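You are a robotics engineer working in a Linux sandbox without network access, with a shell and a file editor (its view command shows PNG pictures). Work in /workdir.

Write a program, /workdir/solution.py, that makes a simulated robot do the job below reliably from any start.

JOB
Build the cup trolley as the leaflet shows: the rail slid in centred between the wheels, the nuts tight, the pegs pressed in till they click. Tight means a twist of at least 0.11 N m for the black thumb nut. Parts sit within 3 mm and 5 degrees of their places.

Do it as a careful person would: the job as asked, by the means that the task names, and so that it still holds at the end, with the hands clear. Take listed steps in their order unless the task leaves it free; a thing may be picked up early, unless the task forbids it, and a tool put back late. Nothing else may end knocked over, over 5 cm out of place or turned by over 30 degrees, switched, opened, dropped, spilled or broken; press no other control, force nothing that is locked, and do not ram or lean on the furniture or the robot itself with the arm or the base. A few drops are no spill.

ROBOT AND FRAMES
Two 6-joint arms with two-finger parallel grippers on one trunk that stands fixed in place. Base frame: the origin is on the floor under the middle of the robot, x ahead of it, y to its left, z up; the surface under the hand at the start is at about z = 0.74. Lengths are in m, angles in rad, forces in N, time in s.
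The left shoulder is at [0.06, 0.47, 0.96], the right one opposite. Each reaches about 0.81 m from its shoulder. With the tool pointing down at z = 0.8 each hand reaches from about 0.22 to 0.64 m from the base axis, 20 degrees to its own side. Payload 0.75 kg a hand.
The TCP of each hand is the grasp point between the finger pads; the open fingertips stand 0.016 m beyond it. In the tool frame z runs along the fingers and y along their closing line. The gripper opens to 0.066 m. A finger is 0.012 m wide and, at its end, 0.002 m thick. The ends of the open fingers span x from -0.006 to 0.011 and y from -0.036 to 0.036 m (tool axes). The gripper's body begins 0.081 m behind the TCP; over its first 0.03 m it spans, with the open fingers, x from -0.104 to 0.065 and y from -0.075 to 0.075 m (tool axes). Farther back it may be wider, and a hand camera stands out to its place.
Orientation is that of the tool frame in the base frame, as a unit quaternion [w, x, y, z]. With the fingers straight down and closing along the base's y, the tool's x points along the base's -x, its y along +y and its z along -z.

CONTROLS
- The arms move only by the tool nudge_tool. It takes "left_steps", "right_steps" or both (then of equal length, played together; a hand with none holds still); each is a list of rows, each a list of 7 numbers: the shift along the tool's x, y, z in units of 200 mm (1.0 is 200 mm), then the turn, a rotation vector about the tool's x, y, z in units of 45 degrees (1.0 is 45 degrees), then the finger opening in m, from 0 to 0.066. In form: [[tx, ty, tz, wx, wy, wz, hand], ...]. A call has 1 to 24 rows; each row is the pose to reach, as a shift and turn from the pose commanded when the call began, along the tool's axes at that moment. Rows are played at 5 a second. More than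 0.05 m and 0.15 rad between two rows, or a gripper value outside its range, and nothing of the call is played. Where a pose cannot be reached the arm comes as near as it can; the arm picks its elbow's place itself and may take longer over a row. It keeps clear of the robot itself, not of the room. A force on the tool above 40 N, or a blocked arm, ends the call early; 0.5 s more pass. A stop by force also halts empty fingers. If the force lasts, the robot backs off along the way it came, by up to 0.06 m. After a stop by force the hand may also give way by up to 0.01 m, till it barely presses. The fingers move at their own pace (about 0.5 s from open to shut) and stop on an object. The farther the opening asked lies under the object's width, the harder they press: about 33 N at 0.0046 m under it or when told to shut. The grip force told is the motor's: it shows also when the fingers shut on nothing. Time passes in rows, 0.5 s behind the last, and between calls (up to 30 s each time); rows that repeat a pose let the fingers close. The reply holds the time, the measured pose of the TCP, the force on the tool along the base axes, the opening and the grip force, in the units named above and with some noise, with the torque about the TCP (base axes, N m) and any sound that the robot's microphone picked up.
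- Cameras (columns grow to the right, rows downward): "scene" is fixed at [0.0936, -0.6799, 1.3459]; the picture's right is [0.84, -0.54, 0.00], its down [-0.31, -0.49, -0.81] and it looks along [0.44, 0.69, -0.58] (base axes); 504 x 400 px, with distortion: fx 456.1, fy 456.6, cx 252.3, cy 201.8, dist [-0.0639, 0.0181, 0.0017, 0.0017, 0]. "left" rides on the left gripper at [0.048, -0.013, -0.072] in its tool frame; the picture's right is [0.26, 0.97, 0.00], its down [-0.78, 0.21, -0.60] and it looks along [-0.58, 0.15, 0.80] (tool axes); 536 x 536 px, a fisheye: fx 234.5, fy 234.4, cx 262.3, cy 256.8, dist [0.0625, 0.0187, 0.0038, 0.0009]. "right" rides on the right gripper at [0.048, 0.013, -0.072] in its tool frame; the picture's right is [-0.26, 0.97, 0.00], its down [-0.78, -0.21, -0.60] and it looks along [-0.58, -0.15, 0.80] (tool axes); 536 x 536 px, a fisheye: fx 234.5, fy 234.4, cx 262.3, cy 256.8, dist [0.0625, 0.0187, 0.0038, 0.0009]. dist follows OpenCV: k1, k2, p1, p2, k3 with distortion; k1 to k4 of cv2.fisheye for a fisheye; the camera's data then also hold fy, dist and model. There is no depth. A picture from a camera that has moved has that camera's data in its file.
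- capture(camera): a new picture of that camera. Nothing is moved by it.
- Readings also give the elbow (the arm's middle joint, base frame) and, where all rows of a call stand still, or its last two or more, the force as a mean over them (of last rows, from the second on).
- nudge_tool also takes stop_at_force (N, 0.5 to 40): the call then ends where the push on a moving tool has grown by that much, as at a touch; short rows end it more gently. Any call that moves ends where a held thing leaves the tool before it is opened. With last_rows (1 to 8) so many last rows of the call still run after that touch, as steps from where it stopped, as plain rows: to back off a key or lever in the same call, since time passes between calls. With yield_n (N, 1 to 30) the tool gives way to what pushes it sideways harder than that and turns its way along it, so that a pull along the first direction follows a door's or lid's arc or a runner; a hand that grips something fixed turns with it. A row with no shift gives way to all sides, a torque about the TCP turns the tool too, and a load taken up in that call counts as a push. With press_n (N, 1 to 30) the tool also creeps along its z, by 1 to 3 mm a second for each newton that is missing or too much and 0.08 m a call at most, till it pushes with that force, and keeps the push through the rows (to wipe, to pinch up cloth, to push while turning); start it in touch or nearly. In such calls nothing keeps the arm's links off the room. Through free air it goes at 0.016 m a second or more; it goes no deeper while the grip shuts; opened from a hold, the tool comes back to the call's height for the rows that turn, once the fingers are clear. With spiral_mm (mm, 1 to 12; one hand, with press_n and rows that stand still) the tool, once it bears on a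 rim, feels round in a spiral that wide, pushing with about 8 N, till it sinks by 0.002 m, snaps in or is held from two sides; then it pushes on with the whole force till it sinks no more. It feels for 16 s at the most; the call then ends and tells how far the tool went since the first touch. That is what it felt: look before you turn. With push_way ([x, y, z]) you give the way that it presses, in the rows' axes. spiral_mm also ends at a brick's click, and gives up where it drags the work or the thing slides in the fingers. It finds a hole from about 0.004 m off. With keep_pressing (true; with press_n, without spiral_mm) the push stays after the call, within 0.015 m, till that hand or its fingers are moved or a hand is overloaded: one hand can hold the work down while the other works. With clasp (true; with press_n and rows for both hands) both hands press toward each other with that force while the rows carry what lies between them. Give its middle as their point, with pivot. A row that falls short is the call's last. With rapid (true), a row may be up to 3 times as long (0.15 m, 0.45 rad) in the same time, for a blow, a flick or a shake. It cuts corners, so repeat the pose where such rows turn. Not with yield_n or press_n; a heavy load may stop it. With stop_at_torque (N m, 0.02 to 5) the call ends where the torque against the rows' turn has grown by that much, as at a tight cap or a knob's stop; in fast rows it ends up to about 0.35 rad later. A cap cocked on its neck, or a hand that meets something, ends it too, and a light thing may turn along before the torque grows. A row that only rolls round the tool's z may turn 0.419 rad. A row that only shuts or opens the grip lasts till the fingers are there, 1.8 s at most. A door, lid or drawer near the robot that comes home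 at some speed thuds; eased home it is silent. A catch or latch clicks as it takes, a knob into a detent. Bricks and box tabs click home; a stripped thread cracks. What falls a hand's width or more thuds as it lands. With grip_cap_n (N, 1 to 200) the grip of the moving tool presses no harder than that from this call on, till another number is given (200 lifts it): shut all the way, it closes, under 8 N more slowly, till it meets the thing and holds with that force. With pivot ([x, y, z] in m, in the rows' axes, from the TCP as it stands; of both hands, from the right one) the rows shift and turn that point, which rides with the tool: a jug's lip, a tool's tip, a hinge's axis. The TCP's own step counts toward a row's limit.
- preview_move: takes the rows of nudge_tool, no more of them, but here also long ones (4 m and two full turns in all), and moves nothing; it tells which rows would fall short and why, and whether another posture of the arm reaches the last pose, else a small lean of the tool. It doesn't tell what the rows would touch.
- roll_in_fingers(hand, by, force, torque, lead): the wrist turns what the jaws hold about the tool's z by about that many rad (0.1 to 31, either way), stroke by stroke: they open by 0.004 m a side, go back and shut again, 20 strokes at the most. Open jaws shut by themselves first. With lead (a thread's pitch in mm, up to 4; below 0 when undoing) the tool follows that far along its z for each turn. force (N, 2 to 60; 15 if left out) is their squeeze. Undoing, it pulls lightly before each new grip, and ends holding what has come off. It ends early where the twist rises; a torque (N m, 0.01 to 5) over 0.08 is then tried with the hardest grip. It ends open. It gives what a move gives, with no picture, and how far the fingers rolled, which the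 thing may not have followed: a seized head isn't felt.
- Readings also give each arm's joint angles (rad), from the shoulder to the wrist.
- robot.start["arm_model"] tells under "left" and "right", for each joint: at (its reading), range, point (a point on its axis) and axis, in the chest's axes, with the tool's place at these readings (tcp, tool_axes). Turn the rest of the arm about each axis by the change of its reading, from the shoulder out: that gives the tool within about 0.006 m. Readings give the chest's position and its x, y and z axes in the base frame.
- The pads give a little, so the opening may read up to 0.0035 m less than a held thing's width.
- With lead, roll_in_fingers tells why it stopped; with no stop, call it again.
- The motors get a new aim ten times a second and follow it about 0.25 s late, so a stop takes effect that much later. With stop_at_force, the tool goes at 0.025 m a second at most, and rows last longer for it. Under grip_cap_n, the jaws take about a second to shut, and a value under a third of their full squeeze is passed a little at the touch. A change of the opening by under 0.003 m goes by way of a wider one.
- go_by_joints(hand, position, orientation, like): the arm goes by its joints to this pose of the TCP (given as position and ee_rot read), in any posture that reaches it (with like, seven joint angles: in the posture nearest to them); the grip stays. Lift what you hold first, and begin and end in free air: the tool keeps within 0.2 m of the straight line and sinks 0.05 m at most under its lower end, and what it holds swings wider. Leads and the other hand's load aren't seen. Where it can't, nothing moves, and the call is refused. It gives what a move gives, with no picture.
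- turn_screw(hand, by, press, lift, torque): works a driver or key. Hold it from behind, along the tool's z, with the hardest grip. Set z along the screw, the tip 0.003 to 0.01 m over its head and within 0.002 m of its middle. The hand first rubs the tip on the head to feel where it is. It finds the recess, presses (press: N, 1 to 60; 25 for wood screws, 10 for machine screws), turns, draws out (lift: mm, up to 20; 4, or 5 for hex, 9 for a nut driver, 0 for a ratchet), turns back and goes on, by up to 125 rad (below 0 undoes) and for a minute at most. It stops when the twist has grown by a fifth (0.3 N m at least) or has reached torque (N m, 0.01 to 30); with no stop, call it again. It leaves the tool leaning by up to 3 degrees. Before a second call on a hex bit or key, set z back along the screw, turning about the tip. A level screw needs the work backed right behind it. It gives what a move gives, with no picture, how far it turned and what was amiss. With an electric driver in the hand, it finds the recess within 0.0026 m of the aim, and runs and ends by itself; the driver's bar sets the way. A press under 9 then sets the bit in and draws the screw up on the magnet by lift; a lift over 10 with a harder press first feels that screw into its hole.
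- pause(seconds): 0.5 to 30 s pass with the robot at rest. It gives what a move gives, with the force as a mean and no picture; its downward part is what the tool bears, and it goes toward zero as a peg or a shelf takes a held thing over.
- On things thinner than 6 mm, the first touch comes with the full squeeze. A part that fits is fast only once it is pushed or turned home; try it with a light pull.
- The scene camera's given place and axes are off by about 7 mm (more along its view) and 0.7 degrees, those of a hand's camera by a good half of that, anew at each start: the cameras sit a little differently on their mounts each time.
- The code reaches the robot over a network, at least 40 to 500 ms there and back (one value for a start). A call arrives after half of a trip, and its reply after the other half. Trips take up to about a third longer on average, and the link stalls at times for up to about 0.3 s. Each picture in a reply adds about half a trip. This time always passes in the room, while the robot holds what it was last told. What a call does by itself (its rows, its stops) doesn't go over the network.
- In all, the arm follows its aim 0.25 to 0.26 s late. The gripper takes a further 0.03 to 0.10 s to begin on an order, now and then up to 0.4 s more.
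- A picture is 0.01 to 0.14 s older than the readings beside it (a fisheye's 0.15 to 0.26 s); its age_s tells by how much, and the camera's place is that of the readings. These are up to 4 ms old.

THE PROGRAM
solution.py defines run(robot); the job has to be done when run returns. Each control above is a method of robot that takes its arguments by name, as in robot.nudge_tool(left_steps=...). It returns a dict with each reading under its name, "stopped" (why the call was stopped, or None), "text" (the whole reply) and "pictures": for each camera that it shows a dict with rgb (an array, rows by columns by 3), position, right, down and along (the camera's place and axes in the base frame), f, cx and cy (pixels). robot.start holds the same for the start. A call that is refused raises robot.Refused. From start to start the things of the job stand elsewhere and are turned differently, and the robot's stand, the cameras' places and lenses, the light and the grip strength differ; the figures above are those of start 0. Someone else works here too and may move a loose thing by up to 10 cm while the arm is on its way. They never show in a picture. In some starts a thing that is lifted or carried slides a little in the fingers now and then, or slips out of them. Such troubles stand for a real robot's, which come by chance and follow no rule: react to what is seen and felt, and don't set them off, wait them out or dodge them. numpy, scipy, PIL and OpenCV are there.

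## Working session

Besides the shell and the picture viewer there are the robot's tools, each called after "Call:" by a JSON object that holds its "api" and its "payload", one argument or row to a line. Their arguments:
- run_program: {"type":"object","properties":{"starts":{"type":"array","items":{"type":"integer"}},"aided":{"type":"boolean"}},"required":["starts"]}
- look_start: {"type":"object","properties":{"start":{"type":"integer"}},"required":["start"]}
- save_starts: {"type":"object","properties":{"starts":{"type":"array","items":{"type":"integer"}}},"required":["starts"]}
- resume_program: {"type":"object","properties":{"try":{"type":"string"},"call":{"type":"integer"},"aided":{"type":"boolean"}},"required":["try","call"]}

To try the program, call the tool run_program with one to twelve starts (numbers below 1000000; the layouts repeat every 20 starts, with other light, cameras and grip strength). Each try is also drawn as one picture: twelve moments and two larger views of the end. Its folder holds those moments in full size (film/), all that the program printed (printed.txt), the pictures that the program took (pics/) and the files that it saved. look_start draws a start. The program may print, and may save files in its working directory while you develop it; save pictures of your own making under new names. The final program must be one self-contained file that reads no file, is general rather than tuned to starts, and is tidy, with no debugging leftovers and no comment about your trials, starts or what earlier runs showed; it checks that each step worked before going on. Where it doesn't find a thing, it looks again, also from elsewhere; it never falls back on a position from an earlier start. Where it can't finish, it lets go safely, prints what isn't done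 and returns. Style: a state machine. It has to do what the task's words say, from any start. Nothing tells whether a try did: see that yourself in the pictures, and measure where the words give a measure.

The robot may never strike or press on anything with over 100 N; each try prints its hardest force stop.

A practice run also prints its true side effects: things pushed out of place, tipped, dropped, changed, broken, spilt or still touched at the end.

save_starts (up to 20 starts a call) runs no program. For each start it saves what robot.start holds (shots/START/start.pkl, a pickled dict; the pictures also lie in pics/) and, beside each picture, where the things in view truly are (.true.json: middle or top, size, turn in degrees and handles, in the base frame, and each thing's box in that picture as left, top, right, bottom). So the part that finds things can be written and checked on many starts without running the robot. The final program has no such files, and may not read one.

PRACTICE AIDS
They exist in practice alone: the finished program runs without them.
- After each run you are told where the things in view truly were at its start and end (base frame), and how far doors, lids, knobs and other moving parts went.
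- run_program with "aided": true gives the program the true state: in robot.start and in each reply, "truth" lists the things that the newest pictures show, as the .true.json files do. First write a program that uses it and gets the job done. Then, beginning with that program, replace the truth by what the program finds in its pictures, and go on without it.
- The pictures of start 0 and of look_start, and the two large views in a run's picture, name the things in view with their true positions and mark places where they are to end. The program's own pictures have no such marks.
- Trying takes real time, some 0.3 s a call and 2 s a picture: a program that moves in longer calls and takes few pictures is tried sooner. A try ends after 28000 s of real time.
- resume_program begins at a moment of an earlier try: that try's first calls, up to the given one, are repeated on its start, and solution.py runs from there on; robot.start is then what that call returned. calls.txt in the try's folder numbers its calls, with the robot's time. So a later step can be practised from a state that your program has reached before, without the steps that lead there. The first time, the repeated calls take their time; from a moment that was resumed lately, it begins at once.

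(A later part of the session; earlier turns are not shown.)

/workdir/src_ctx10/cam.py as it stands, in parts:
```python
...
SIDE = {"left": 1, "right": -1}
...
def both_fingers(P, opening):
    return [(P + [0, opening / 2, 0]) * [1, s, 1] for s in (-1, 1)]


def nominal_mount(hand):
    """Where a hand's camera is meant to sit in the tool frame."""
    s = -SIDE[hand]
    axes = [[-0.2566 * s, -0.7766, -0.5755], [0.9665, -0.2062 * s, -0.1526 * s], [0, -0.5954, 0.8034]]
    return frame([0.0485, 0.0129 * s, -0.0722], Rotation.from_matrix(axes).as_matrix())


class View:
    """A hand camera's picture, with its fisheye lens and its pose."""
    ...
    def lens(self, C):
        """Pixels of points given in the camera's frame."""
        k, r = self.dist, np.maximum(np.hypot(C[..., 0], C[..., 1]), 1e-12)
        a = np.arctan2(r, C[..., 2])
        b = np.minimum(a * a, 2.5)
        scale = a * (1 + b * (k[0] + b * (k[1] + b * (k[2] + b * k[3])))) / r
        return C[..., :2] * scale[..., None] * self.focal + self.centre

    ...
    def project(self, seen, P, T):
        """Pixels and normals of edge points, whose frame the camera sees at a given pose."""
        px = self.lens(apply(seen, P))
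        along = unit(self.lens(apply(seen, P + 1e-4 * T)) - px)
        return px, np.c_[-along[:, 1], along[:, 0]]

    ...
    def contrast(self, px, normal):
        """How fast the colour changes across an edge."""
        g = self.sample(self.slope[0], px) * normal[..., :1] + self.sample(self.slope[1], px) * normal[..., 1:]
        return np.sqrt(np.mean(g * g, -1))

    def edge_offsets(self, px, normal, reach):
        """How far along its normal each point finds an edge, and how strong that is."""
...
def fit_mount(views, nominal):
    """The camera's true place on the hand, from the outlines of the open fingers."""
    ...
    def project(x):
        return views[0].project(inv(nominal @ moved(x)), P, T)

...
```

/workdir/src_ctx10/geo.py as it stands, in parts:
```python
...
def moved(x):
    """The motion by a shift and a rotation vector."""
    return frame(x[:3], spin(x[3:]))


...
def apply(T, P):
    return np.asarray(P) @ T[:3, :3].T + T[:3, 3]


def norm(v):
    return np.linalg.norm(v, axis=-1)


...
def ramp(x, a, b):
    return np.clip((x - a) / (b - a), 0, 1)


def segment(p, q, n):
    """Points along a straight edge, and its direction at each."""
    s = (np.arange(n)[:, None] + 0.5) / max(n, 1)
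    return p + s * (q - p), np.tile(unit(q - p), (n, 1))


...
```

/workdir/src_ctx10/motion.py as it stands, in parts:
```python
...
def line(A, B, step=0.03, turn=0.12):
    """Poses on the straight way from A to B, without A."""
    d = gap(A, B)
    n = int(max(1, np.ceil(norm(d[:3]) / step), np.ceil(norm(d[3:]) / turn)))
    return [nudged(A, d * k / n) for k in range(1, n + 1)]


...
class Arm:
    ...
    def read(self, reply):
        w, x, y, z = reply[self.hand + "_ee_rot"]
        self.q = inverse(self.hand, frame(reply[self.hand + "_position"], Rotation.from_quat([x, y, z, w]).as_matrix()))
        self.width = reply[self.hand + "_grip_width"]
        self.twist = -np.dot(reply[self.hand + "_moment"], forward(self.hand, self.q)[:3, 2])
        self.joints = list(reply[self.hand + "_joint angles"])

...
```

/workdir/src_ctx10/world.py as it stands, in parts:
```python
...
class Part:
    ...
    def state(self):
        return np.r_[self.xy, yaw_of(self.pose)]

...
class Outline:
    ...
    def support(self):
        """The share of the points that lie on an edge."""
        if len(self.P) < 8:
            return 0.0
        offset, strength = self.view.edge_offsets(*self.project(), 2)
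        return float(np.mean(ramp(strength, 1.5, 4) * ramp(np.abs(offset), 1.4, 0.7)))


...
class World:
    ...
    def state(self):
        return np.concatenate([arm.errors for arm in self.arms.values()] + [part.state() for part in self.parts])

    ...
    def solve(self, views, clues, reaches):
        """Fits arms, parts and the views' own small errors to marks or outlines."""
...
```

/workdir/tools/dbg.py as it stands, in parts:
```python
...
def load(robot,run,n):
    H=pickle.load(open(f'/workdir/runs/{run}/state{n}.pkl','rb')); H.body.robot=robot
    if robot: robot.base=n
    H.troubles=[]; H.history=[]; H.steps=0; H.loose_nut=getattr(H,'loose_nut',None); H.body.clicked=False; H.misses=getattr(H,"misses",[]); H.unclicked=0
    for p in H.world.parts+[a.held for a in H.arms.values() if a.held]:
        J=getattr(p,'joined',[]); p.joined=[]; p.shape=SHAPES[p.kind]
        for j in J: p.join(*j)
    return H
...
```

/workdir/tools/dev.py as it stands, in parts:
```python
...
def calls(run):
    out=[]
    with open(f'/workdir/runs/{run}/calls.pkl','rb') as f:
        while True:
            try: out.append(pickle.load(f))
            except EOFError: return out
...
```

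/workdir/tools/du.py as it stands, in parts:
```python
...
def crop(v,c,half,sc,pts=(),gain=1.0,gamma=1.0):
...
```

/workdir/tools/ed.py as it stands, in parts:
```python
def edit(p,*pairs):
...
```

View /workdir/v/a.png

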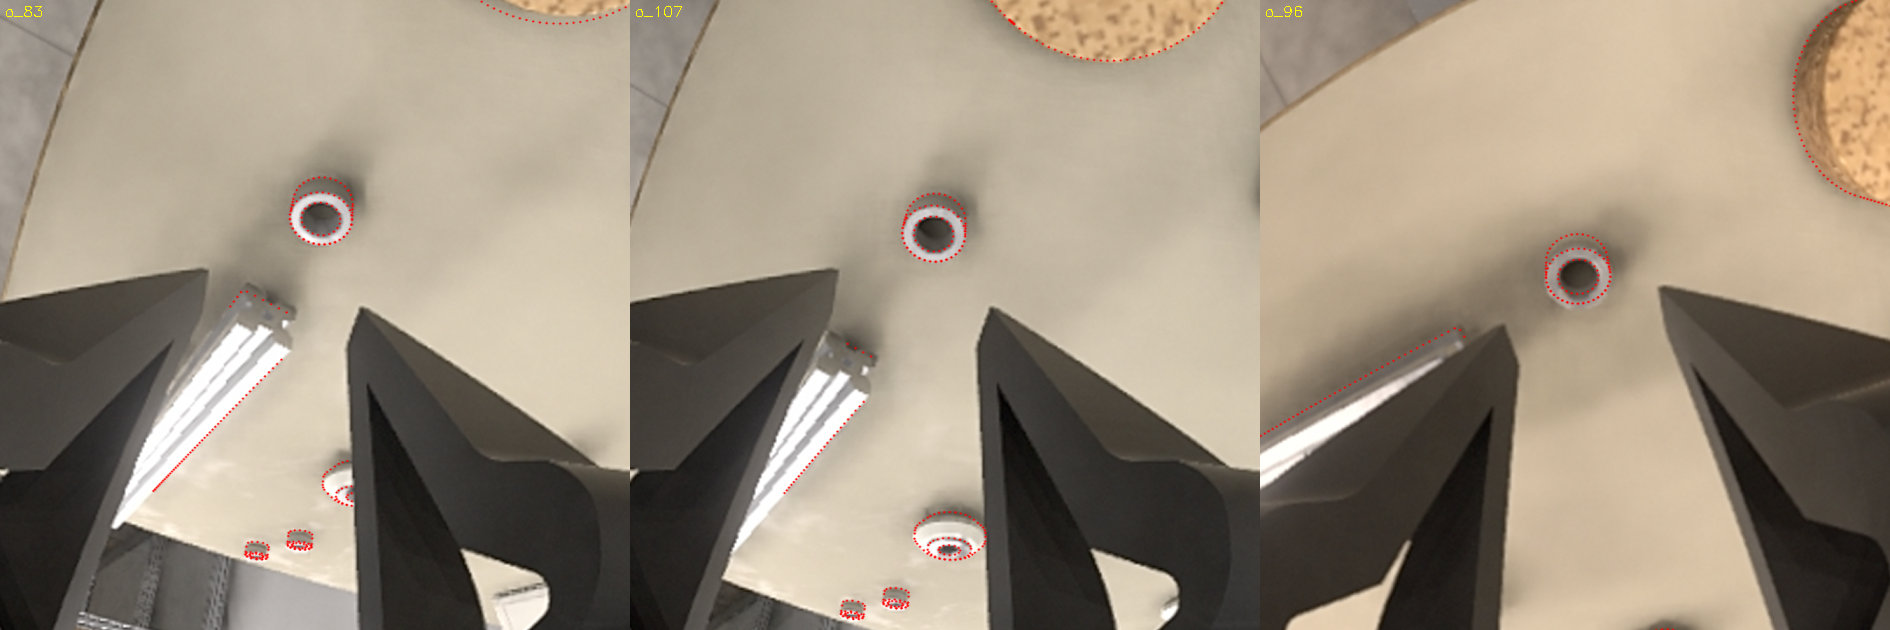

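```bash
cd /workdir; export PYTHONPATH=$PYTHONPATH:/workdir/tools OMP_NUM_THREADS=1 OPENBLAS_NUM_THREADS=1; cat src/cam.py; cat > /tmp/r2.py <<'E'
from dbg import *
import glob,re
for d in sorted(glob.glob('/workdir/runs/03[134]_*')):
    ns=sorted(int(re.findall(r'state(\d+)',f)[0]) for f in glob.glob(d+'/state*.pkl'))
    H=pickle.load(open(f'{d}/state{ns[-1]}.pkl','rb')); s=d[-12:]
    for h,a in H.world.arms.items():
        g=gap(nominal_mount(h),a.mount); s+=f' {h[0]} {g[:3]/MM} {g[3:]/DEG}'
    print(s)
E
python3 /tmp/r2.py
```

```text
from kit import *


# ---------------------------------------------------------------- pictures

SIDE = {"left": 1, "right": -1}
OPEN = 0.066

FINGER_EDGES = MM * np.array([
    [[-0.60, -0.07, 15.64], [-25.41, 6.70, -53.14]], [[9.10, 0.09, 15.52], [-0.60, -0.07, 15.64]],
    [[9.12, 2.57, 14.94], [18.41, 22.00, -31.09]], [[2.95, 1.86, -1.55], [-16.00, 6.98, -54.48]],
    [[2.94, 2.08, -3.18], [11.09, 6.18, -44.78]], [[-18.08, 7.64, -59.06], [-18.10, 7.64, -70.94]]])
FINGER_HULLS = [
    MM * np.array([[-0.6, 0, 15.6], [9.1, 0, 15.6], [9.1, 2.6, 15], [-0.6, 2.6, 15], [20, 25, -38.5],
                   [20, 4.7, -38.5], [-25.4, 6.7, -53], [-25.4, 9, -53], [-23, 7.5, -59], [20, 25, -59]]),
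    MM * np.array([[x, y, z] for y in (5.5, 25) for x, z in (
        (20, -38.5), (24.5, -41), (27.5, -45.5), (27.5, -52), (20.5, -71), (-18, -71))])]
SLIDE_HULL = MM * np.array([[x, y, z] for x in (-40, 21) for y in (-60, 60) for z in (-71, -85)])


def both_fingers(P, opening):
    return [(P + [0, opening / 2, 0]) * [1, s, 1] for s in (-1, 1)]


def nominal_mount(hand):
    """Where a hand's camera is meant to sit in the tool frame."""
    s = -SIDE[hand]
    axes = [[-0.2566 * s, -0.7766, -0.5755], [0.9665, -0.2062 * s, -0.1526 * s], [0, -0.5954, 0.8034]]
    return frame([0.0485, 0.0129 * s, -0.0722], Rotation.from_matrix(axes).as_matrix())


class View:
    """A hand camera's picture, with its fisheye lens and its pose."""

    def __init__(self, picture):
        self.rgb = np.asarray(picture["rgb"])[..., :3].astype(np.float32)
        self.focal = np.array([picture["f"], picture.get("fy", picture["f"])])
        self.centre = np.array([picture["cx"], picture["cy"]])
        self.dist = np.array(picture["dist"], float)
        axes = np.array([picture["right"], picture["down"], picture["along"]]).T
        self.pose = frame(picture["position"], Rotation.from_matrix(axes).as_matrix())
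        smooth = cv2.GaussianBlur(self.rgb, (0, 0), 0.6)
        self.slope = [cv2.Scharr(smooth, cv2.CV_32F, *d) / 32 for d in ((1, 0), (0, 1))]
        self.clear = np.ones(self.rgb.shape[:2], np.uint8)

    def lens(self, C):
        """Pixels of points given in the camera's frame."""
        k, r = self.dist, np.maximum(np.hypot(C[..., 0], C[..., 1]), 1e-12)
        a = np.arctan2(r, C[..., 2])
        b = np.minimum(a * a, 2.5)
        scale = a * (1 + b * (k[0] + b * (k[1] + b * (k[2] + b * k[3])))) / r
        return C[..., :2] * scale[..., None] * self.focal + self.centre

    def pixels(self, P):
        return self.lens(apply(inv(self.pose), P))

    def project(self, seen, P, T):
        """Pixels and normals of edge points, whose frame the camera sees at a given pose."""
        px = self.lens(apply(seen, P))
        along = unit(self.lens(apply(seen, P + 1e-4 * T)) - px)
        return px, np.c_[-along[:, 1], along[:, 0]]

    def pull(self, P, normal):
        """How far pixels move along their normals when points move along the base axes."""
        px = self.pixels(P)
        return np.stack([np.sum((self.pixels(P + d) - px) * normal, 1) for d in 1e-5 * np.eye(3)], 1) / 1e-5

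    @staticmethod
    def sample(image, px):
        shape, flat = np.shape(px)[:-1], np.asarray(px, np.float32).reshape(-1, 2)
        padded = np.r_[flat, np.zeros((256 - len(flat) % 256, 2), np.float32)]
        out = cv2.remap(image, padded.reshape(-1, 256, 2), None, cv2.INTER_LINEAR)
        return out.reshape((-1,) + image.shape[2:])[:len(flat)].reshape(shape + image.shape[2:])

    def shows(self, px):
        return self.sample(self.clear, px) > 0

    def contrast(self, px, normal):
        """How fast the colour changes across an edge."""
        g = self.sample(self.slope[0], px) * normal[..., :1] + self.sample(self.slope[1], px) * normal[..., 1:]
        return np.sqrt(np.mean(g * g, -1))

    def edge_offsets(self, px, normal, reach):
        """How far along its normal each point finds an edge, and how strong that is."""
        s = np.arange(-reach - 0.5, reach + 0.51, 0.5)
        c = self.contrast(px[:, None] + s[:, None] * normal[:, None], normal[:, None])
        peak = (c[:, 1:-1] >= c[:, :-2]) & (c[:, 1:-1] >= c[:, 2:])
        k = 1 + np.argmax(peak * c[:, 1:-1] * np.exp(-(s[1:-1] / reach) ** 2), 1)
        a, b, d = (c[np.arange(len(c)), k + i] for i in (-1, 0, 1))
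        return s[k] + np.clip(0.25 * (a - d) / np.minimum(a - 2 * b + d, -1e-6), -0.5, 0.5), b * peak.any(1)

    def mask_hand(self, mount, opening):
        """Marks which pixels look past the hand."""
        clear = np.zeros(self.rgb.shape[:2], np.uint8)
        cv2.circle(clear, tuple(int(c) for c in self.centre), 293, 1, -1)
        for hull in [h for piece in FINGER_HULLS for h in both_fingers(piece, opening)] + [SLIDE_HULL]:
            C = apply(inv(mount), hull)
            C[:, 2] = np.maximum(C[:, 2], MM)
            C = unit(C[cv2.convexHull((C[:, :2] / C[:, 2:]).astype(np.float32), returnPoints=False)[:, 0]])
            rim = np.vstack([segment(p, q, 40)[0] for p, q in zip(C, np.roll(C, -1, 0))])
            cv2.fillPoly(clear, [np.round(self.lens(rim)).astype(np.int32)], 0)
        self.clear = cv2.erode(clear, cv2.getStructuringElement(cv2.MORPH_ELLIPSE, (7, 7)), borderValue=0)

    def unmask(self, p, radius):
        """Marks a ball that stands before the fingers as seen."""
        size = self.focal[0] * radius / norm(p - self.pose[:3, 3])
        cv2.circle(self.clear, tuple(int(round(c)) for c in self.pixels(p)), int(size) + 3, 1, -1)

    def strike_out(self, px):
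        """Takes the edges at some pixels out of the picture."""
        keep = np.ones(self.clear.shape, np.float32)
        for p in np.round(px).astype(int).tolist():
            cv2.circle(keep, p, 2, 0, -1)
        self.slope = [slope * keep[..., None] for slope in self.slope]


def fit_mount(views, nominal):
    """The camera's true place on the hand, from the outlines of the open fingers."""
    lines = [segment(p + 0.05 * (q - p), q - 0.15 * (q - p), 6 + int(norm(q - p) / (3 * MM)))
             for edges in both_fingers(FINGER_EDGES, OPEN) for p, q in edges]
    P, T = (np.vstack([line[k] for line in lines]) for k in (0, 1))

    def project(x):
        return views[0].project(inv(nominal @ moved(x)), P, T)

    side = np.arange(-7.5, 7.6, 0.75)
    shifts = MM * np.stack(np.meshgrid(side, side, np.arange(-18, 18.1, 1.5)), -1).reshape(-1, 3)
    px, normal = views[0].lens(apply(inv(nominal), P) - shifts[:, None]), project(np.zeros(6))[1]
    x = np.r_[shifts[np.argmax(sum(np.sqrt(view.contrast(px, normal)).sum(1) for view in views))], 0, 0, 0]
    prior = np.diag(1 / np.array([2 * MM, 2 * MM, 4.7 * MM] + [0.25 * DEG] * 3) ** 2)
    for reach in (6, 5, 4, 3, 2, 2, 2):
        px, normal = project(x)
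        J = np.array([np.sum((project(x + d)[0] - px) * normal, 1) for d in 1e-5 * np.eye(6)]).T / 1e-5
        H, b = prior.copy(), -prior @ x
        for view in views:
            offset, strength = view.edge_offsets(px, normal, reach)
            w = 3 * np.minimum(strength / 8, 1) ** 2 / (1 + (4 * offset / reach) ** 2) / len(views)
            H, b = H + J.T @ (w[:, None] * J), b + J.T @ (w * offset)
        x = x + np.linalg.solve(H, b)
    return nominal @ moved(x)
/031_start63 l [ 8.4 -0.4 -3.6] [-0.1 -0.2  0.3] r [ 0.2  2.8 -0.7] [ 0.5 -0.3 -0. ]
/031_start64 l [ 0.4  0.5 -6.4] [-0.1  0.2 -0. ] r [ 1.8 -2.  -3.9] [-0.3 -0.  -0.1]
/031_start68 l [ 7.4 -2.7 -7.6] [-0.2 -0.1 -0. ] r [-2.4 -1.7  3.7] [-0.3 -0.2 -0. ]
/031_start69 l [-2.1 -4.8 -6.1] [-0.1  0.2 -0.1] r [-3.3  0.7 -0.8] [0.1 0.2 0.3]
/031_start73 l [-6.1  1.7  3.9] [ 0.4 -0.1  0.2] r [-0.4  2.1 -5.8] [0.2 0.2 0.1]
/031_start74 l [ 1.9  0.2 -0.9] [-0.2 -0.1 -0.2] r [ 2.6 -2.4  2.4] [-0.1 -0.2  0.3]
/031_start75 l [ 3.2  1.8 -1. ] [-0.5  0.1 -0.3] r [ 2.1 -1.3  8.2] [ 0.2  0.5 -0.2]
/031_start77 l [-1.8  0.1  5.4] [-0.3 -0.1  0.1] r [ 6.1 -3.1 -5. ] [-0.1 -0.2 -0.2]
/031_start78 l [ 1.9 -0.8 -5.3] [-0.1 -0.1  0.2] r [ 1.4 -1.2 -7.6] [-0.1  0.2 -0.2]
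/031_start79 l [-8.2 -1.4  2.7] [-0.  -0.   0.1] r [2.  0.2 1.6] [-0.2  0.1  0.1]
033_start100 l [-1.5 -0.5  1.5] [ 0.4 -0.3  0.4] r [-2.6  2.1 -2.4] [-0.3 -0.1 -0.3]
033_start101 l [-3.1  0.6  2.2] [ 0.4 -0.2 -0.4] r [0.7 0.1 2.3] [-0.1 -0.   0. ]
033_start102 l [-0.9  5.3  4.4] [ 0.2 -0.5 -0.6] r [ 4.6  1.7 -7.4] [-0.1 -0.  -0.3]
033_start105 l [ 2.3  0.5 -5.3] [-0.5  0.2 -0.2] r [ 2.9  2.1 -0.8] [-0.2  0.2 -0.1]
033_start106 l [ 2.1 -5.  -2.8] [-0.7 -0.2 -0.1] r [ 0.8  0.9 -6.1] [-0.2 -0.1 -0.2]
033_start107 l [ 3.2 -4.7 -0.1] [-0.3  0.3  0.1] r [ 0.8  0.5 -5.8] [ 0.5 -0.2 -0.4]
033_start110 l [ 5.2 -2.7 -6.9] [0.1 0.3 0.1] r [-2.3  2.8  5.9] [-0.1 -0.1  0.4]
033_start111 l [ 2.1 -1.9 -2.6] [-0.1  0.   0.4] r [ 5.4 -6.1 -2.5] [-0.1  0.2  0.2]
033_start112 l [ 0.2  1.6 -1.1] [-0.2  0.3 -0.2] r [0.1 0.6 0.3] [ 0.2 -0.  -0.2]
033_start116 l [ 0.3  0.2 -0.5] [-0.1 -0.6 -0.1] r [-2.9  2.5  2.1] [-0.4  0.2  0.1]
034_start123 l [0.9 0.  5.8] [-0.6 -0.3  0.2] r [-1.5 -1.4 -3.6] [-0.   0.3 -0.2]
034_start124 l [ 0.   2.1 -1.8] [-0.4 -0.  -0.2] r [-1.5 -7.1  3.4] [-0.2 -0.1  0. ]
034_start126 l [ 0.7 -0.8 -1.1] [-0.2  0.1 -0.3] r [ 2.5 -0.  -8.7] [-0.4  0.4  0.3]
034_start128 l [ 0.   2.1 -4.1] [-0.5  0.3  0.2] r [-2.3  0.3 -5.8] [-0.1 -0.2  0.3]
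034_start129 l [  2.4   5.1 -10.3] [-0.  -0.1 -0.7] r [-0.3 -3.   0.8] [ 0.   0.4 -0.1]
034_start133 l [-2.9 -1.6  0.7] [-0.2 -0.4  0.2] r [-4.4  1.   2. ] [ 0.  -0.4  0.4]
034_start134 l [ 6.8 -1.2 -8.1] [-0.3 -0.3  0. ] r [-3.  -1.5  0.6] [ 0.1  0.1 -0.1]
034_start135 l [-1.2 -1.6  3.7] [-0.4 -0.1  0. ] r [-6.9  0.8  5.1] [ 0.3 -0.2 -0.3]
034_start137 l [ 0.3  0.9 -3. ] [-0.2 -0.2  0.3] r [-0.6  0.5  2. ] [0.  0.2 0.2]
034_start138 l [-2.5 -0.6  0.6] [ 0.4 -0.3 -0. ] r [-0.8  2.   2.2] [-0.1 -0.4 -0. ]
034_start139 l [ 1.8 -2.  -5.2] [-0.3  0.1 -0.3] r [ 0.4  1.6 -4.7] [-0.4 -0.  -0.5]
```

```bash
cd /workdir; export PYTHONPATH=$PYTHONPATH:/workdir/tools OMP_NUM_THREADS=1 OPENBLAS_NUM_THREADS=1; cat tools/du.py | head -30; cat > /tmp/r3.py <<'E'
from dbg import *
C=calls('034_start129')
def firstviews(C,h): return [View(r['pictures'][h]) for n,k,r in C[1:30] if n=='capture' and k['camera']==h][:5]
lines = [segment(p + 0.05 * (q - p), q - 0.15 * (q - p), 6 + int(norm(q - p) / (3 * MM))) for edges in both_fingers(FINGER_EDGES, OPEN) for p, q in edges]
P, T = (np.vstack([line[k] for line in lines]) for k in (0, 1))
V=firstviews(C,'left'); m=fit_mount(V,nominal_mount('left')); print(gap(nominal_mount('left'),m)*1e3)
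print([r['left_grip_width'] for n,k,r in C[1:26] if n!='capture'])
px,nr=V[0].project(inv(m),P,T)
for v in V:
    o,s=v.edge_offsets(px,nr,3); print(np.mean((np.abs(o)<0.7)*(s>2)), np.median(np.abs(o)))
cv2.imwrite('/workdir/v/a.png',crop(V[2],(262,268),268,2.6,[px],gamma=0.6))
E
python3 /tmp/r3.py
```

```text
import sys; sys.path.insert(0,'/workdir/src')
import pickle, numpy as np, cv2, time, glob
np.set_printoptions(linewidth=200,suppress=True,precision=2)
NAME={'black axle plate':'plate','blue trolley deck':'deck','white rail wheel':'wheel','aluminium spacer':'spacer','black thumb nut':'nut','cork cup pad':'pad','slotted aluminium rail':'rail','yellow cup peg':'peg'}
def caps(run):
    return [e for e in pickle.load(open(f'/workdir/runs/{run}/log.pkl','rb')) if e['kind']=='cap']
def crop(v,c,half,sc,pts=(),gain=1.0,gamma=1.0):
    M=np.array([[sc,0,-(c[0]-half)*sc],[0,sc,-(c[1]-half)*sc]],float)
    im=cv2.warpAffine(v.rgb[...,::-1].copy(),M,(int(2*half*sc),)*2,flags=cv2.INTER_CUBIC)
    im=(np.clip(im*gain/255,0,1)**gamma*255).astype(np.uint8).copy()
    cols=[(0,0,255),(0,255,0),(255,0,255),(255,255,0)]
    for k,P in enumerate(pts):
        for p in np.reshape(P,(-1,2)):
            q=M@[p[0],p[1],1]
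            if abs(q).max()<5000: cv2.circle(im,(int(round(q[0]*8)),int(round(q[1]*8))),8 if sc>2.5 else 4,cols[k%4],-1,cv2.LINE_AA,3)
    return im
def grid(ims,cols,out):
    H=max(i.shape[0] for i in ims);W=max(i.shape[1] for i in ims); rows=(len(ims)+cols-1)//cols
    M=np.zeros((rows*H,cols*W,3),np.uint8)
    for k,i in enumerate(ims): M[k//cols*H:k//cols*H+i.shape[0],k%cols*W:k%cols*W+i.shape[1]]=i
    cv2.imwrite(out,M)
def alltruth(s):
    import json
    T={}
    for c in ['scene','left','right']:
        for t in json.load(open(f'/workdir/shots/{s%20}/pics/000_{c}.true.json'))['things']:
            if t['name'] in NAME: T[(t['name'],tuple(t['centre']))]=t
    return list(T.values())
[  2.4   5.1 -10.3  -0.7  -1.  -12.4]
[0.066, 0.066, 0.066, 0.066, 0.066, 0.066, 0.066, 0.066, 0.066, 0.066, 0.066, 0.066, 0.066, 0.066, 0.0339]
0.4342105263157895 0.7516595533816537
0.4649122807017544 0.6812672481174347
0.41228070175438597 0.6623450029489871
0.42105263157894735 0.7123595685555439
0.43859649122807015 0.6700534687302582
```

View /workdir/v/a.png

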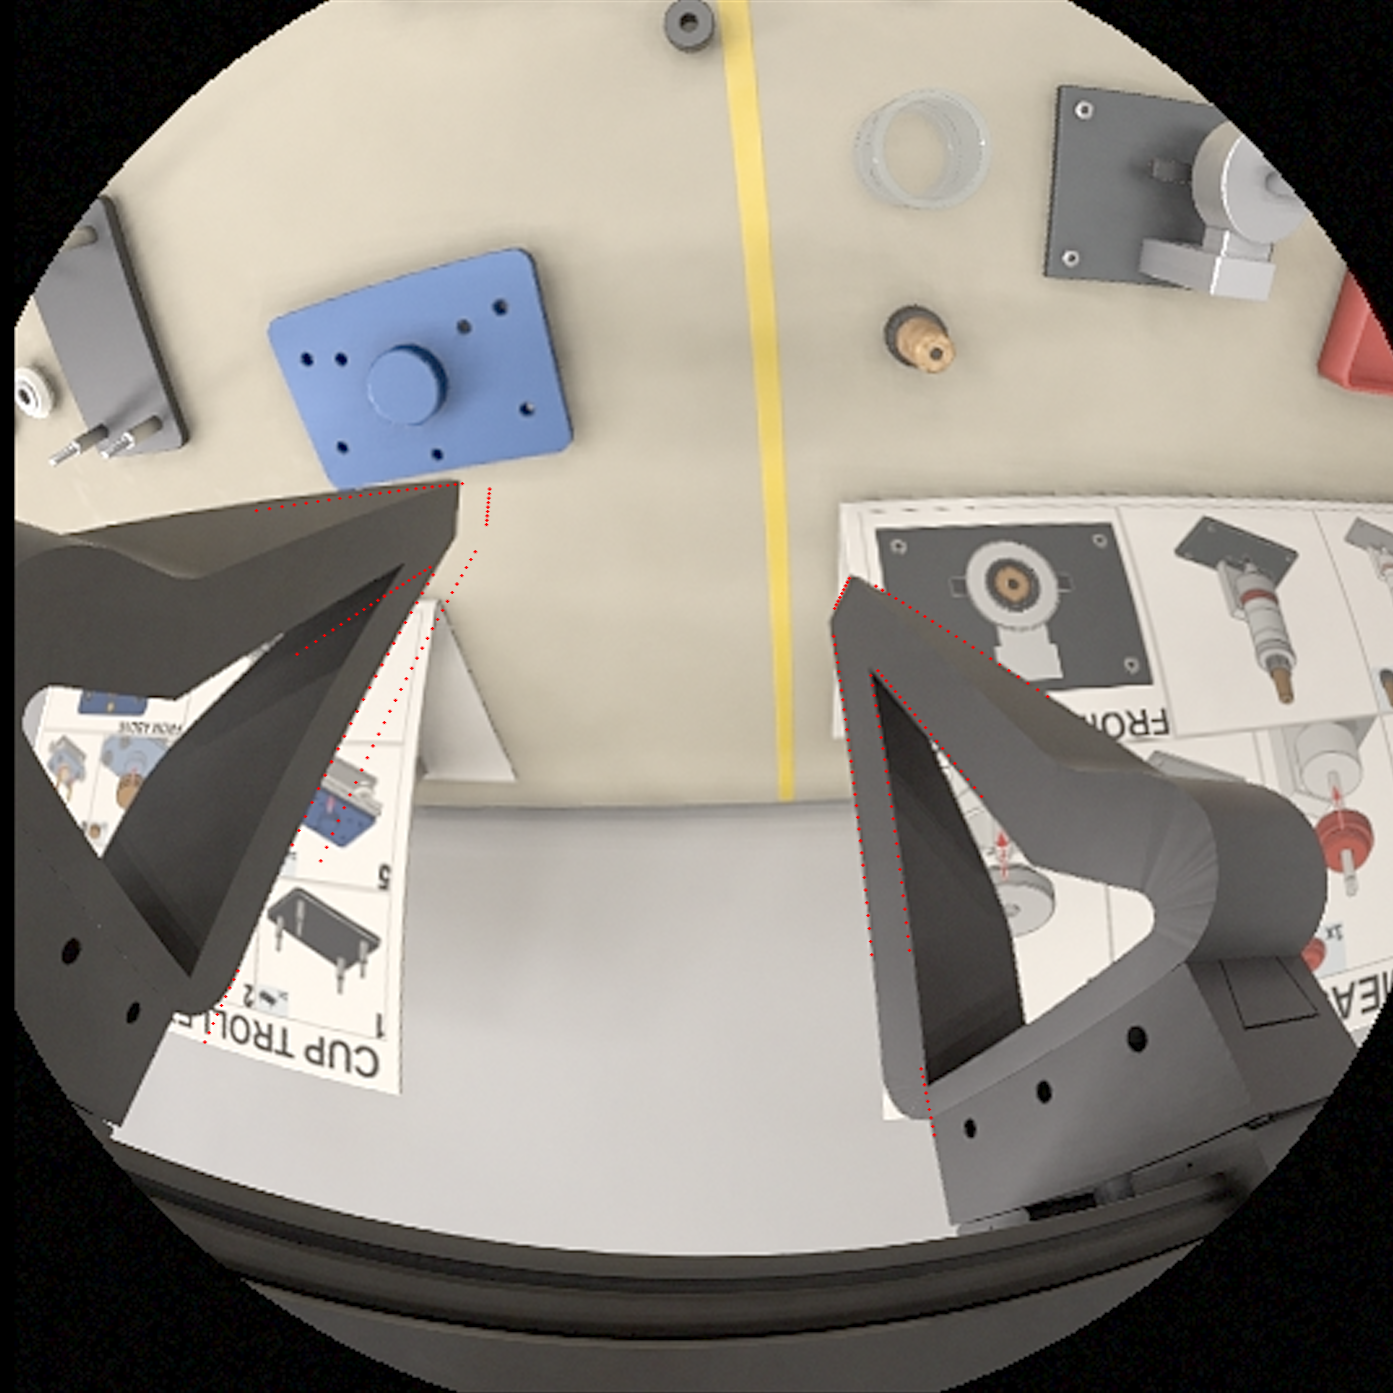

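```bash
cd /workdir; export PYTHONPATH=$PYTHONPATH:/workdir/tools OMP_NUM_THREADS=1 OPENBLAS_NUM_THREADS=1; cat > /tmp/r4.py <<'E'
from dbg import *
import glob
out={}
for d in sorted(glob.glob('/workdir/runs/0[23]*')):
    if not os.path.exists(d+'/calls.pkl'): continue
    C=[]
    with open(d+'/calls.pkl','rb') as f:
        try:
            for _ in range(30): C.append(pickle.load(f))
        except EOFError: pass
    if C[0][2].get('clock',0)>1: continue
    for h in SIDE:
        P=[r['pictures'][h] for n,k,r in C[1:] if n=='capture' and k['camera']==h][:5]
        if len(P)==5: out[d.split('/')[-1],h]=[{k:(np.asarray(v,np.uint8) if k=='rgb' else v) for k,v in p.items()} for p in P]
pickle.dump(out,open('/tmp/mounts.pkl','wb')); print(len(out))
E
python3 /tmp/r4.py; ls -la /tmp/mounts.pkl
cat > /tmp/e2.py <<'E'
from ed import edit
edit('src/cam.py',(('def fit_mount(',None),'''def fit_mount(views, nominal):
    """The camera's true place on the hand: of several fits to the outlines of the open fingers, the one that suits both."""
    lines = [segment(p + 0.05 * (q - p), q - 0.15 * (q - p), 6 + int(norm(q - p) / (3 * MM)))
             for edges in both_fingers(FINGER_EDGES, OPEN) for p, q in edges]
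    P, T = (np.vstack([line[k] for line in lines]) for k in (0, 1))
    prior = np.diag(1 / np.array([2 * MM, 2 * MM, 4.7 * MM] + [0.25 * DEG] * 3) ** 2)

    def project(x):
        return views[0].project(inv(nominal @ moved(x)), P, T)

    def refined(x):
        for reach in (9, 7, 5, 4, 3, 2, 2, 2):
            px, normal = project(x)
            J = np.array([np.sum((project(x + d)[0] - px) * normal, 1) for d in 1e-5 * np.eye(6)]).T / 1e-5
            H, b = prior.copy(), -prior @ x
            for view in views:
                offset, strength = view.edge_offsets(px, normal, reach)
                w = 3 * np.minimum(strength / 8, 1) ** 2 / (1 + (4 * offset / reach) ** 2) / len(views)
                H, b = H + J.T @ (w[:, None] * J), b + J.T @ (w * offset)
            x = x + np.linalg.solve(H, b)
        return x

    def support(x):
        return np.mean([view.on_edges(*project(x)) for view in views], 0).reshape(2, -1).mean(1).min()

    side = np.arange(-9, 9.1, 0.75)
    shifts = MM * np.stack(np.meshgrid(side, side, np.arange(-21, 21.1, 1.5)), -1).reshape(-1, 3)
    px, normal = views[0].lens(apply(inv(nominal), P) - shifts[:, None]), project(np.zeros(6))[1]
    scores, starts = sum(np.sqrt(view.contrast(px, normal)).sum(1) for view in views), [np.zeros(6)]
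    for _ in range(12):
        starts.append(np.r_[shifts[scores.argmax()], 0, 0, 0])
        scores[norm(shifts - starts[-1][:3]) < 3 * MM] = 0
    print(np.round([support(refined(x)) for x in starts], 2).tolist())  # tmp
    return nominal @ moved(max(map(refined, starts), key=support))
'''),
('''    def mask_hand(self''','''    def on_edges(self, px, normal):
        """How well each point lies on an edge, from 0 to 1."""
        offset, strength = self.edge_offsets(px, normal, 2)
        return ramp(strength, 1.5, 4) * ramp(np.abs(offset), 1.4, 0.7)

    def mask_hand(self'''))
edit('src/world.py',('''        if len(self.P) < 8:
            return 0.0
        offset, strength = self.view.edge_offsets(*self.project(), 2)
        return float(np.mean(ramp(strength, 1.5, 4) * ramp(np.abs(offset), 1.4, 0.7)))
''','''        return float(np.mean(self.view.on_edges(*self.project()))) if len(self.P) >= 8 else 0.0
'''))
E
python3 /tmp/e2.py; cat > /tmp/r5.py <<'E'
from dbg import *
import importlib.util
M=pickle.load(open('/tmp/mounts.pkl','rb'))
src=open('/workdir/src_ctx10/cam.py').read(); ns=dict(globals()); exec(src[src.index('def fit_mount'):],ns); old=ns['fit_mount']
for k,((d,h),P) in enumerate(M.items()):
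    if k%2!=int(sys.argv[1]): continue
    V=[View(p) for p in P]; t=time.time(); print(d,h[0],end=' '); m=fit_mount(V,nominal_mount(h)); o=old(V,nominal_mount(h))
    g=gap(o,m)
    if norm(g[:3])>0.3*MM: print('    DIFF',g[:3]/MM,'new',(inv(nominal_mount(h))@m)[:3,3]/MM,gap(nominal_mount(h),m)[3:]/DEG)
print(time.time()-t)
E
python3 /tmp/r5.py 0 > /tmp/a.txt & python3 /tmp/r5.py 1 > /tmp/b.txt; wait; cat /tmp/a.txt /tmp/b.txt | cut -c1-130
```

```text
90
-rw-r--r-- 1 agent agent 388081796 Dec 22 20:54 /tmp/mounts.pkl
024_start21 l [0.23, 0.77, 0.39, 0.77, 0.77, 0.77, 0.35, 0.77, 0.26, 0.39, 0.77, 0.36, 0.26]
025_start27 l [0.77, 0.77, 0.77, 0.42, 0.77, 0.26, 0.42, 0.77, 0.3, 0.37, 0.77, 0.41, 0.77]
025_start29 l [0.26, 0.77, 0.77, 0.77, 0.41, 0.35, 0.41, 0.29, 0.37, 0.41, 0.77, 0.41, 0.28]
025_start41 r [0.7, 0.7, 0.37, 0.7, 0.29, 0.7, 0.38, 0.37, 0.29, 0.31, 0.24, 0.38, 0.23]
025_start44 r [0.32, 0.88, 0.88, 0.46, 0.88, 0.43, 0.43, 0.43, 0.38, 0.88, 0.43, 0.46, 0.11]
026_start45 l [0.76, 0.76, 0.76, 0.29, 0.41, 0.76, 0.29, 0.27, 0.4, 0.76, 0.37, 0.09, 0.4]
026_start47 l [0.77, 0.77, 0.77, 0.42, 0.77, 0.42, 0.35, 0.27, 0.16, 0.4, 0.35, 0.77, 0.4]
027_start31 r [0.86, 0.86, 0.86, 0.86, 0.47, 0.45, 0.45, 0.86, 0.47, 0.46, 0.86, 0.86, 0.4]
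027_start33 r [0.05, 0.85, 0.85, 0.85, 0.47, 0.35, 0.47, 0.44, 0.31, 0.14, 0.78, 0.85, 0.85]
027_start35 r [0.35, 0.73, 0.73, 0.73, 0.39, 0.3, 0.73, 0.35, 0.39, 0.73, 0.39, 0.73, 0.73]
027_start37 r [0.14, 0.71, 0.71, 0.32, 0.71, 0.25, 0.71, 0.35, 0.34, 0.27, 0.17, 0.26, 0.37]
030_start54 r [0.73, 0.73, 0.73, 0.73, 0.42, 0.28, 0.37, 0.29, 0.73, 0.36, 0.3, 0.42, 0.73]
030_start58 r [0.87, 0.87, 0.87, 0.47, 0.87, 0.45, 0.46, 0.87, 0.4, 0.45, 0.12, 0.31, 0.46]
030_start60 r [0.72, 0.72, 0.72, 0.39, 0.25, 0.72, 0.36, 0.34, 0.28, 0.31, 0.72, 0.72, 0.35]
031_start63 l [0.23, 0.94, 0.94, 0.48, 0.94, 0.33, 0.48, 0.94, 0.32, 0.48, 0.94, 0.15, 0.94]
031_start64 l [0.91, 0.91, 0.91, 0.47, 0.49, 0.91, 0.91, 0.47, 0.49, 0.47, 0.46, 0.32, 0.49]
031_start68 l [0.29, 0.93, 0.93, 0.93, 0.5, 0.5, 0.34, 0.93, 0.93, 0.45, 0.93, 0.31, 0.93]
031_start69 l [0.31, 0.92, 0.92, 0.92, 0.5, 0.39, 0.44, 0.5, 0.92, 0.45, 0.5, 0.92, 0.92]
031_start73 l [0.15, 0.91, 0.91, 0.42, 0.91, 0.91, 0.46, 0.44, 0.44, 0.33, 0.46, 0.41, 0.46]
031_start74 l [0.91, 0.91, 0.91, 0.45, 0.39, 0.91, 0.91, 0.43, 0.45, 0.45, 0.91, 0.43, 0.91]
031_start75 l [0.26, 0.9, 0.9, 0.49, 0.32, 0.49, 0.9, 0.46, 0.42, 0.9, 0.26, 0.48, 0.9]
031_start77 l [0.88, 0.88, 0.88, 0.46, 0.29, 0.41, 0.88, 0.4, 0.88, 0.46, 0.33, 0.88, 0.88]
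031_start78 l [0.93, 0.93, 0.93, 0.52, 0.93, 0.37, 0.38, 0.52, 0.43, 0.42, 0.93, 0.3, 0.52]
031_start79 l [0.27, 0.88, 0.88, 0.88, 0.42, 0.47, 0.88, 0.47, 0.25, 0.48, 0.28, 0.47, 0.31]
033_start100 l [0.95, 0.95, 0.95, 0.46, 0.95, 0.27, 0.43, 0.38, 0.95, 0.33, 0.43, 0.46, 0.95]
033_start101 l [0.93, 0.93, 0.93, 0.93, 0.46, 0.46, 0.93, 0.49, 0.93, 0.49, 0.45, 0.93, 0.3]
033_start102 l [0.21, 0.88, 0.88, 0.38, 0.4, 0.88, 0.29, 0.26, 0.88, 0.45, 0.88, 0.4, 0.38]
033_start105 l [0.92, 0.92, 0.52, 0.92, 0.36, 0.92, 0.52, 0.37, 0.92, 0.92, 0.49, 0.51, 0.44]
033_start106 l [0.44, 0.91, 0.53, 0.91, 0.91, 0.3, 0.53, 0.42, 0.91, 0.91, 0.44, 0.44, 0.53]
033_start107 l [0.26, 0.93, 0.93, 0.48, 0.93, 0.32, 0.45, 0.3, 0.93, 0.93, 0.48, 0.93, 0.15]
033_start110 l [0.29, 0.9, 0.9, 0.9, 0.33, 0.48, 0.9, 0.48, 0.51, 0.48, 0.48, 0.49, 0.9]
033_start111 l [0.91, 0.91, 0.91, 0.46, 0.33, 0.91, 0.27, 0.46, 0.34, 0.91, 0.3, 0.16, 0.46]
033_start112 l [0.93, 0.93, 0.93, 0.48, 0.36, 0.93, 0.46, 0.45, 0.48, 0.32, 0.93, 0.93, 0.29]
033_start116 l [0.95, 0.95, 0.95, 0.47, 0.44, 0.95, 0.95, 0.45, 0.44, 0.95, 0.47, 0.44, 0.16]
034_start123 l [0.92, 0.92, 0.92, 0.44, 0.45, 0.35, 0.92, 0.45, 0.34, 0.45, 0.45, 0.15, 0.37]
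034_start124 l [0.26, 0.93, 0.47, 0.93, 0.45, 0.44, 0.93, 0.27, 0.47, 0.93, 0.45, 0.93, 0.31]
034_start126 l [0.91, 0.91, 0.49, 0.91, 0.91, 0.43, 0.91, 0.43, 0.43, 0.16, 0.5, 0.49, 0.2]
034_start128 l [0.9, 0.9, 0.9, 0.48, 0.9, 0.32, 0.48, 0.3, 0.9, 0.37, 0.9, 0.48, 0.42]
034_start129 l [0.16, 0.93, 0.93, 0.51, 0.93, 0.5, 0.51, 0.32, 0.93, 0.49, 0.93, 0.2, 0.32]
    DIFF [-3.4  3.1  7.2] new [ 7.7  4.3 -0.7] [-0.2  0.4 -0.4]
034_start133 l [0.09, 0.92, 0.92, 0.44, 0.38, 0.92, 0.92, 0.41, 0.44, 0.41, 0.36, 0.92, 0.34]
034_start134 l [0.27, 0.91, 0.91, 0.47, 0.91, 0.31, 0.91, 0.45, 0.48, 0.41, 0.47, 0.27, 0.91]
034_start135 l [0.91, 0.91, 0.91, 0.47, 0.91, 0.44, 0.31, 0.48, 0.44, 0.35, 0.42, 0.15, 0.28]
034_start137 l [0.9, 0.9, 0.9, 0.49, 0.9, 0.33, 0.9, 0.39, 0.33, 0.43, 0.49, 0.37, 0.9]
034_start138 l [0.92, 0.92, 0.92, 0.92, 0.44, 0.47, 0.43, 0.43, 0.26, 0.47, 0.38, 0.92, 0.44]
034_start139 l [0.92, 0.92, 0.92, 0.39, 0.92, 0.48, 0.44, 0.3, 0.48, 0.92, 0.92, 0.49, 0.48]
3.7186553478240967
025_start26 r [0.7, 0.7, 0.7, 0.7, 0.25, 0.41, 0.7, 0.35, 0.15, 0.26, 0.25, 0.17, 0.17]
025_start28 r [0.74, 0.74, 0.74, 0.74, 0.28, 0.41, 0.23, 0.37, 0.4, 0.27, 0.74, 0.32, 0.74]
025_start40 r [0.73, 0.73, 0.73, 0.39, 0.23, 0.36, 0.73, 0.4, 0.73, 0.35, 0.38, 0.24, 0.36]
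025_start43 l [0.41, 0.75, 0.75, 0.75, 0.41, 0.35, 0.25, 0.41, 0.35, 0.35, 0.75, 0.27, 0.27]
026_start42 l [0.31, 0.73, 0.74, 0.37, 0.31, 0.74, 0.74, 0.35, 0.31, 0.73, 0.33, 0.37, 0.74]
026_start46 l [0.2, 0.75, 0.75, 0.39, 0.25, 0.75, 0.35, 0.23, 0.27, 0.35, 0.39, 0.22, 0.26]
027_start30 r [0.66, 0.66, 0.66, 0.36, 0.66, 0.36, 0.26, 0.34, 0.36, 0.66, 0.34, 0.13, 0.36]
027_start32 r [0.3, 0.84, 0.84, 0.84, 0.46, 0.49, 0.5, 0.84, 0.46, 0.17, 0.84, 0.84, 0.46]
027_start34 r [0.32, 0.71, 0.71, 0.4, 0.37, 0.37, 0.71, 0.37, 0.25, 0.71, 0.71, 0.37, 0.37]
027_start36 r [0.31, 0.87, 0.87, 0.3, 0.47, 0.87, 0.45, 0.46, 0.46, 0.27, 0.87, 0.87, 0.3]
030_start53 r [0.44, 0.84, 0.84, 0.46, 0.46, 0.46, 0.84, 0.84, 0.44, 0.45, 0.46, 0.14, 0.13]
030_start57 r [0.71, 0.71, 0.71, 0.39, 0.26, 0.71, 0.36, 0.39, 0.71, 0.35, 0.34, 0.27, 0.71]
030_start59 l [0.68, 0.68, 0.68, 0.38, 0.68, 0.27, 0.38, 0.34, 0.31, 0.68, 0.26, 0.26, 0.22]
030_start62 r [0.13, 0.69, 0.69, 0.38, 0.22, 0.69, 0.36, 0.39, 0.69, 0.36, 0.33, 0.23, 0.69]
031_start63 r [0.9, 0.9, 0.9, 0.9, 0.43, 0.37, 0.44, 0.44, 0.44, 0.38, 0.46, 0.9, 0.17]
031_start64 r [0.91, 0.9, 0.91, 0.49, 0.33, 0.9, 0.27, 0.32, 0.42, 0.33, 0.15, 0.15, 0.91]
031_start68 r [0.23, 0.86, 0.86, 0.86, 0.42, 0.44, 0.43, 0.86, 0.43, 0.44, 0.35, 0.27, 0.13]
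031_start69 r [0.9, 0.9, 0.9, 0.48, 0.46, 0.46, 0.9, 0.26, 0.47, 0.46, 0.41, 0.13, 0.9]
031_start73 r [0.94, 0.94, 0.45, 0.94, 0.94, 0.47, 0.46, 0.94, 0.43, 0.47, 0.15, 0.32, 0.94]
031_start74 r [0.9, 0.9, 0.9, 0.3, 0.45, 0.9, 0.44, 0.9, 0.3, 0.34, 0.9, 0.27, 0.16]
031_start75 r [0.38, 0.82, 0.82, 0.82, 0.36, 0.43, 0.32, 0.37, 0.14, 0.43, 0.31, 0.15, 0.23]
031_start77 r [0.21, 0.9, 0.9, 0.38, 0.46, 0.9, 0.39, 0.46, 0.32, 0.9, 0.17, 0.34, 0.17]
031_start78 r [0.91, 0.91, 0.91, 0.46, 0.31, 0.91, 0.91, 0.37, 0.46, 0.34, 0.15, 0.91, 0.91]
031_start79 r [0.8, 0.8, 0.8, 0.8, 0.41, 0.3, 0.45, 0.44, 0.45, 0.8, 0.41, 0.33, 0.11]
033_start100 r [0.1, 0.93, 0.93, 0.47, 0.93, 0.3, 0.42, 0.47, 0.93, 0.45, 0.46, 0.35, 0.93]
033_start101 r [0.85, 0.85, 0.85, 0.85, 0.41, 0.34, 0.46, 0.45, 0.14, 0.15, 0.35, 0.46, 0.85]
033_start102 r [0.39, 0.89, 0.89, 0.89, 0.49, 0.33, 0.42, 0.49, 0.17, 0.89, 0.89, 0.32, 0.89]
033_start105 r [0.27, 0.9, 0.9, 0.33, 0.47, 0.37, 0.47, 0.4, 0.9, 0.47, 0.47, 0.16, 0.3]
033_start106 r [0.85, 0.85, 0.85, 0.44, 0.85, 0.31, 0.25, 0.44, 0.2, 0.28, 0.85, 0.85, 0.44]
033_start107 r [0.89, 0.89, 0.89, 0.42, 0.89, 0.42, 0.33, 0.39, 0.89, 0.45, 0.24, 0.3, 0.89]
033_start110 r [0.45, 0.88, 0.88, 0.47, 0.43, 0.46, 0.46, 0.88, 0.36, 0.15, 0.88, 0.14, 0.88]
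033_start111 r [0.12, 0.92, 0.92, 0.29, 0.92, 0.92, 0.42, 0.37, 0.14, 0.14, 0.45, 0.92, 0.92]
033_start112 r [0.87, 0.87, 0.87, 0.44, 0.87, 0.47, 0.32, 0.47, 0.44, 0.87, 0.47, 0.87, 0.39]
033_start116 r [0.32, 0.84, 0.84, 0.84, 0.47, 0.42, 0.47, 0.37, 0.84, 0.47, 0.34, 0.13, 0.47]
034_start123 r [0.89, 0.89, 0.89, 0.89, 0.48, 0.44, 0.44, 0.89, 0.48, 0.28, 0.29, 0.89, 0.44]
034_start124 r [0.13, 0.85, 0.85, 0.41, 0.85, 0.43, 0.26, 0.85, 0.85, 0.35, 0.32, 0.85, 0.31]
034_start126 r [0.83, 0.83, 0.83, 0.43, 0.42, 0.44, 0.83, 0.18, 0.42, 0.83, 0.83, 0.14, 0.26]
034_start128 r [0.43, 0.87, 0.87, 0.87, 0.42, 0.87, 0.4, 0.47, 0.14, 0.15, 0.26, 0.47, 0.42]
034_start129 r [0.46, 0.9, 0.9, 0.9, 0.46, 0.46, 0.48, 0.46, 0.13, 0.48, 0.16, 0.46, 0.36]
034_start133 r [0.16, 0.89, 0.89, 0.89, 0.47, 0.46, 0.42, 0.46, 0.89, 0.46, 0.33, 0.47, 0.29]
034_start134 r [0.26, 0.89, 0.89, 0.42, 0.89, 0.47, 0.46, 0.47, 0.4, 0.39, 0.21, 0.89, 0.89]
034_start135 r [0.13, 0.86, 0.86, 0.86, 0.36, 0.39, 0.86, 0.25, 0.44, 0.46, 0.22, 0.47, 0.13]
034_start137 r [0.89, 0.89, 0.89, 0.43, 0.45, 0.45, 0.89, 0.28, 0.45, 0.45, 0.89, 0.42, 0.15]
034_start138 r [0.87, 0.87, 0.87, 0.87, 0.44, 0.43, 0.45, 0.44, 0.19, 0.45, 0.87, 0.11, 0.42]
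034_start139 r [0.91, 0.91, 0.91, 0.36, 0.46, 0.91, 0.37, 0.36, 0.44, 0.91, 0.18, 0.91, 0.46]
3.3560903072357178
```

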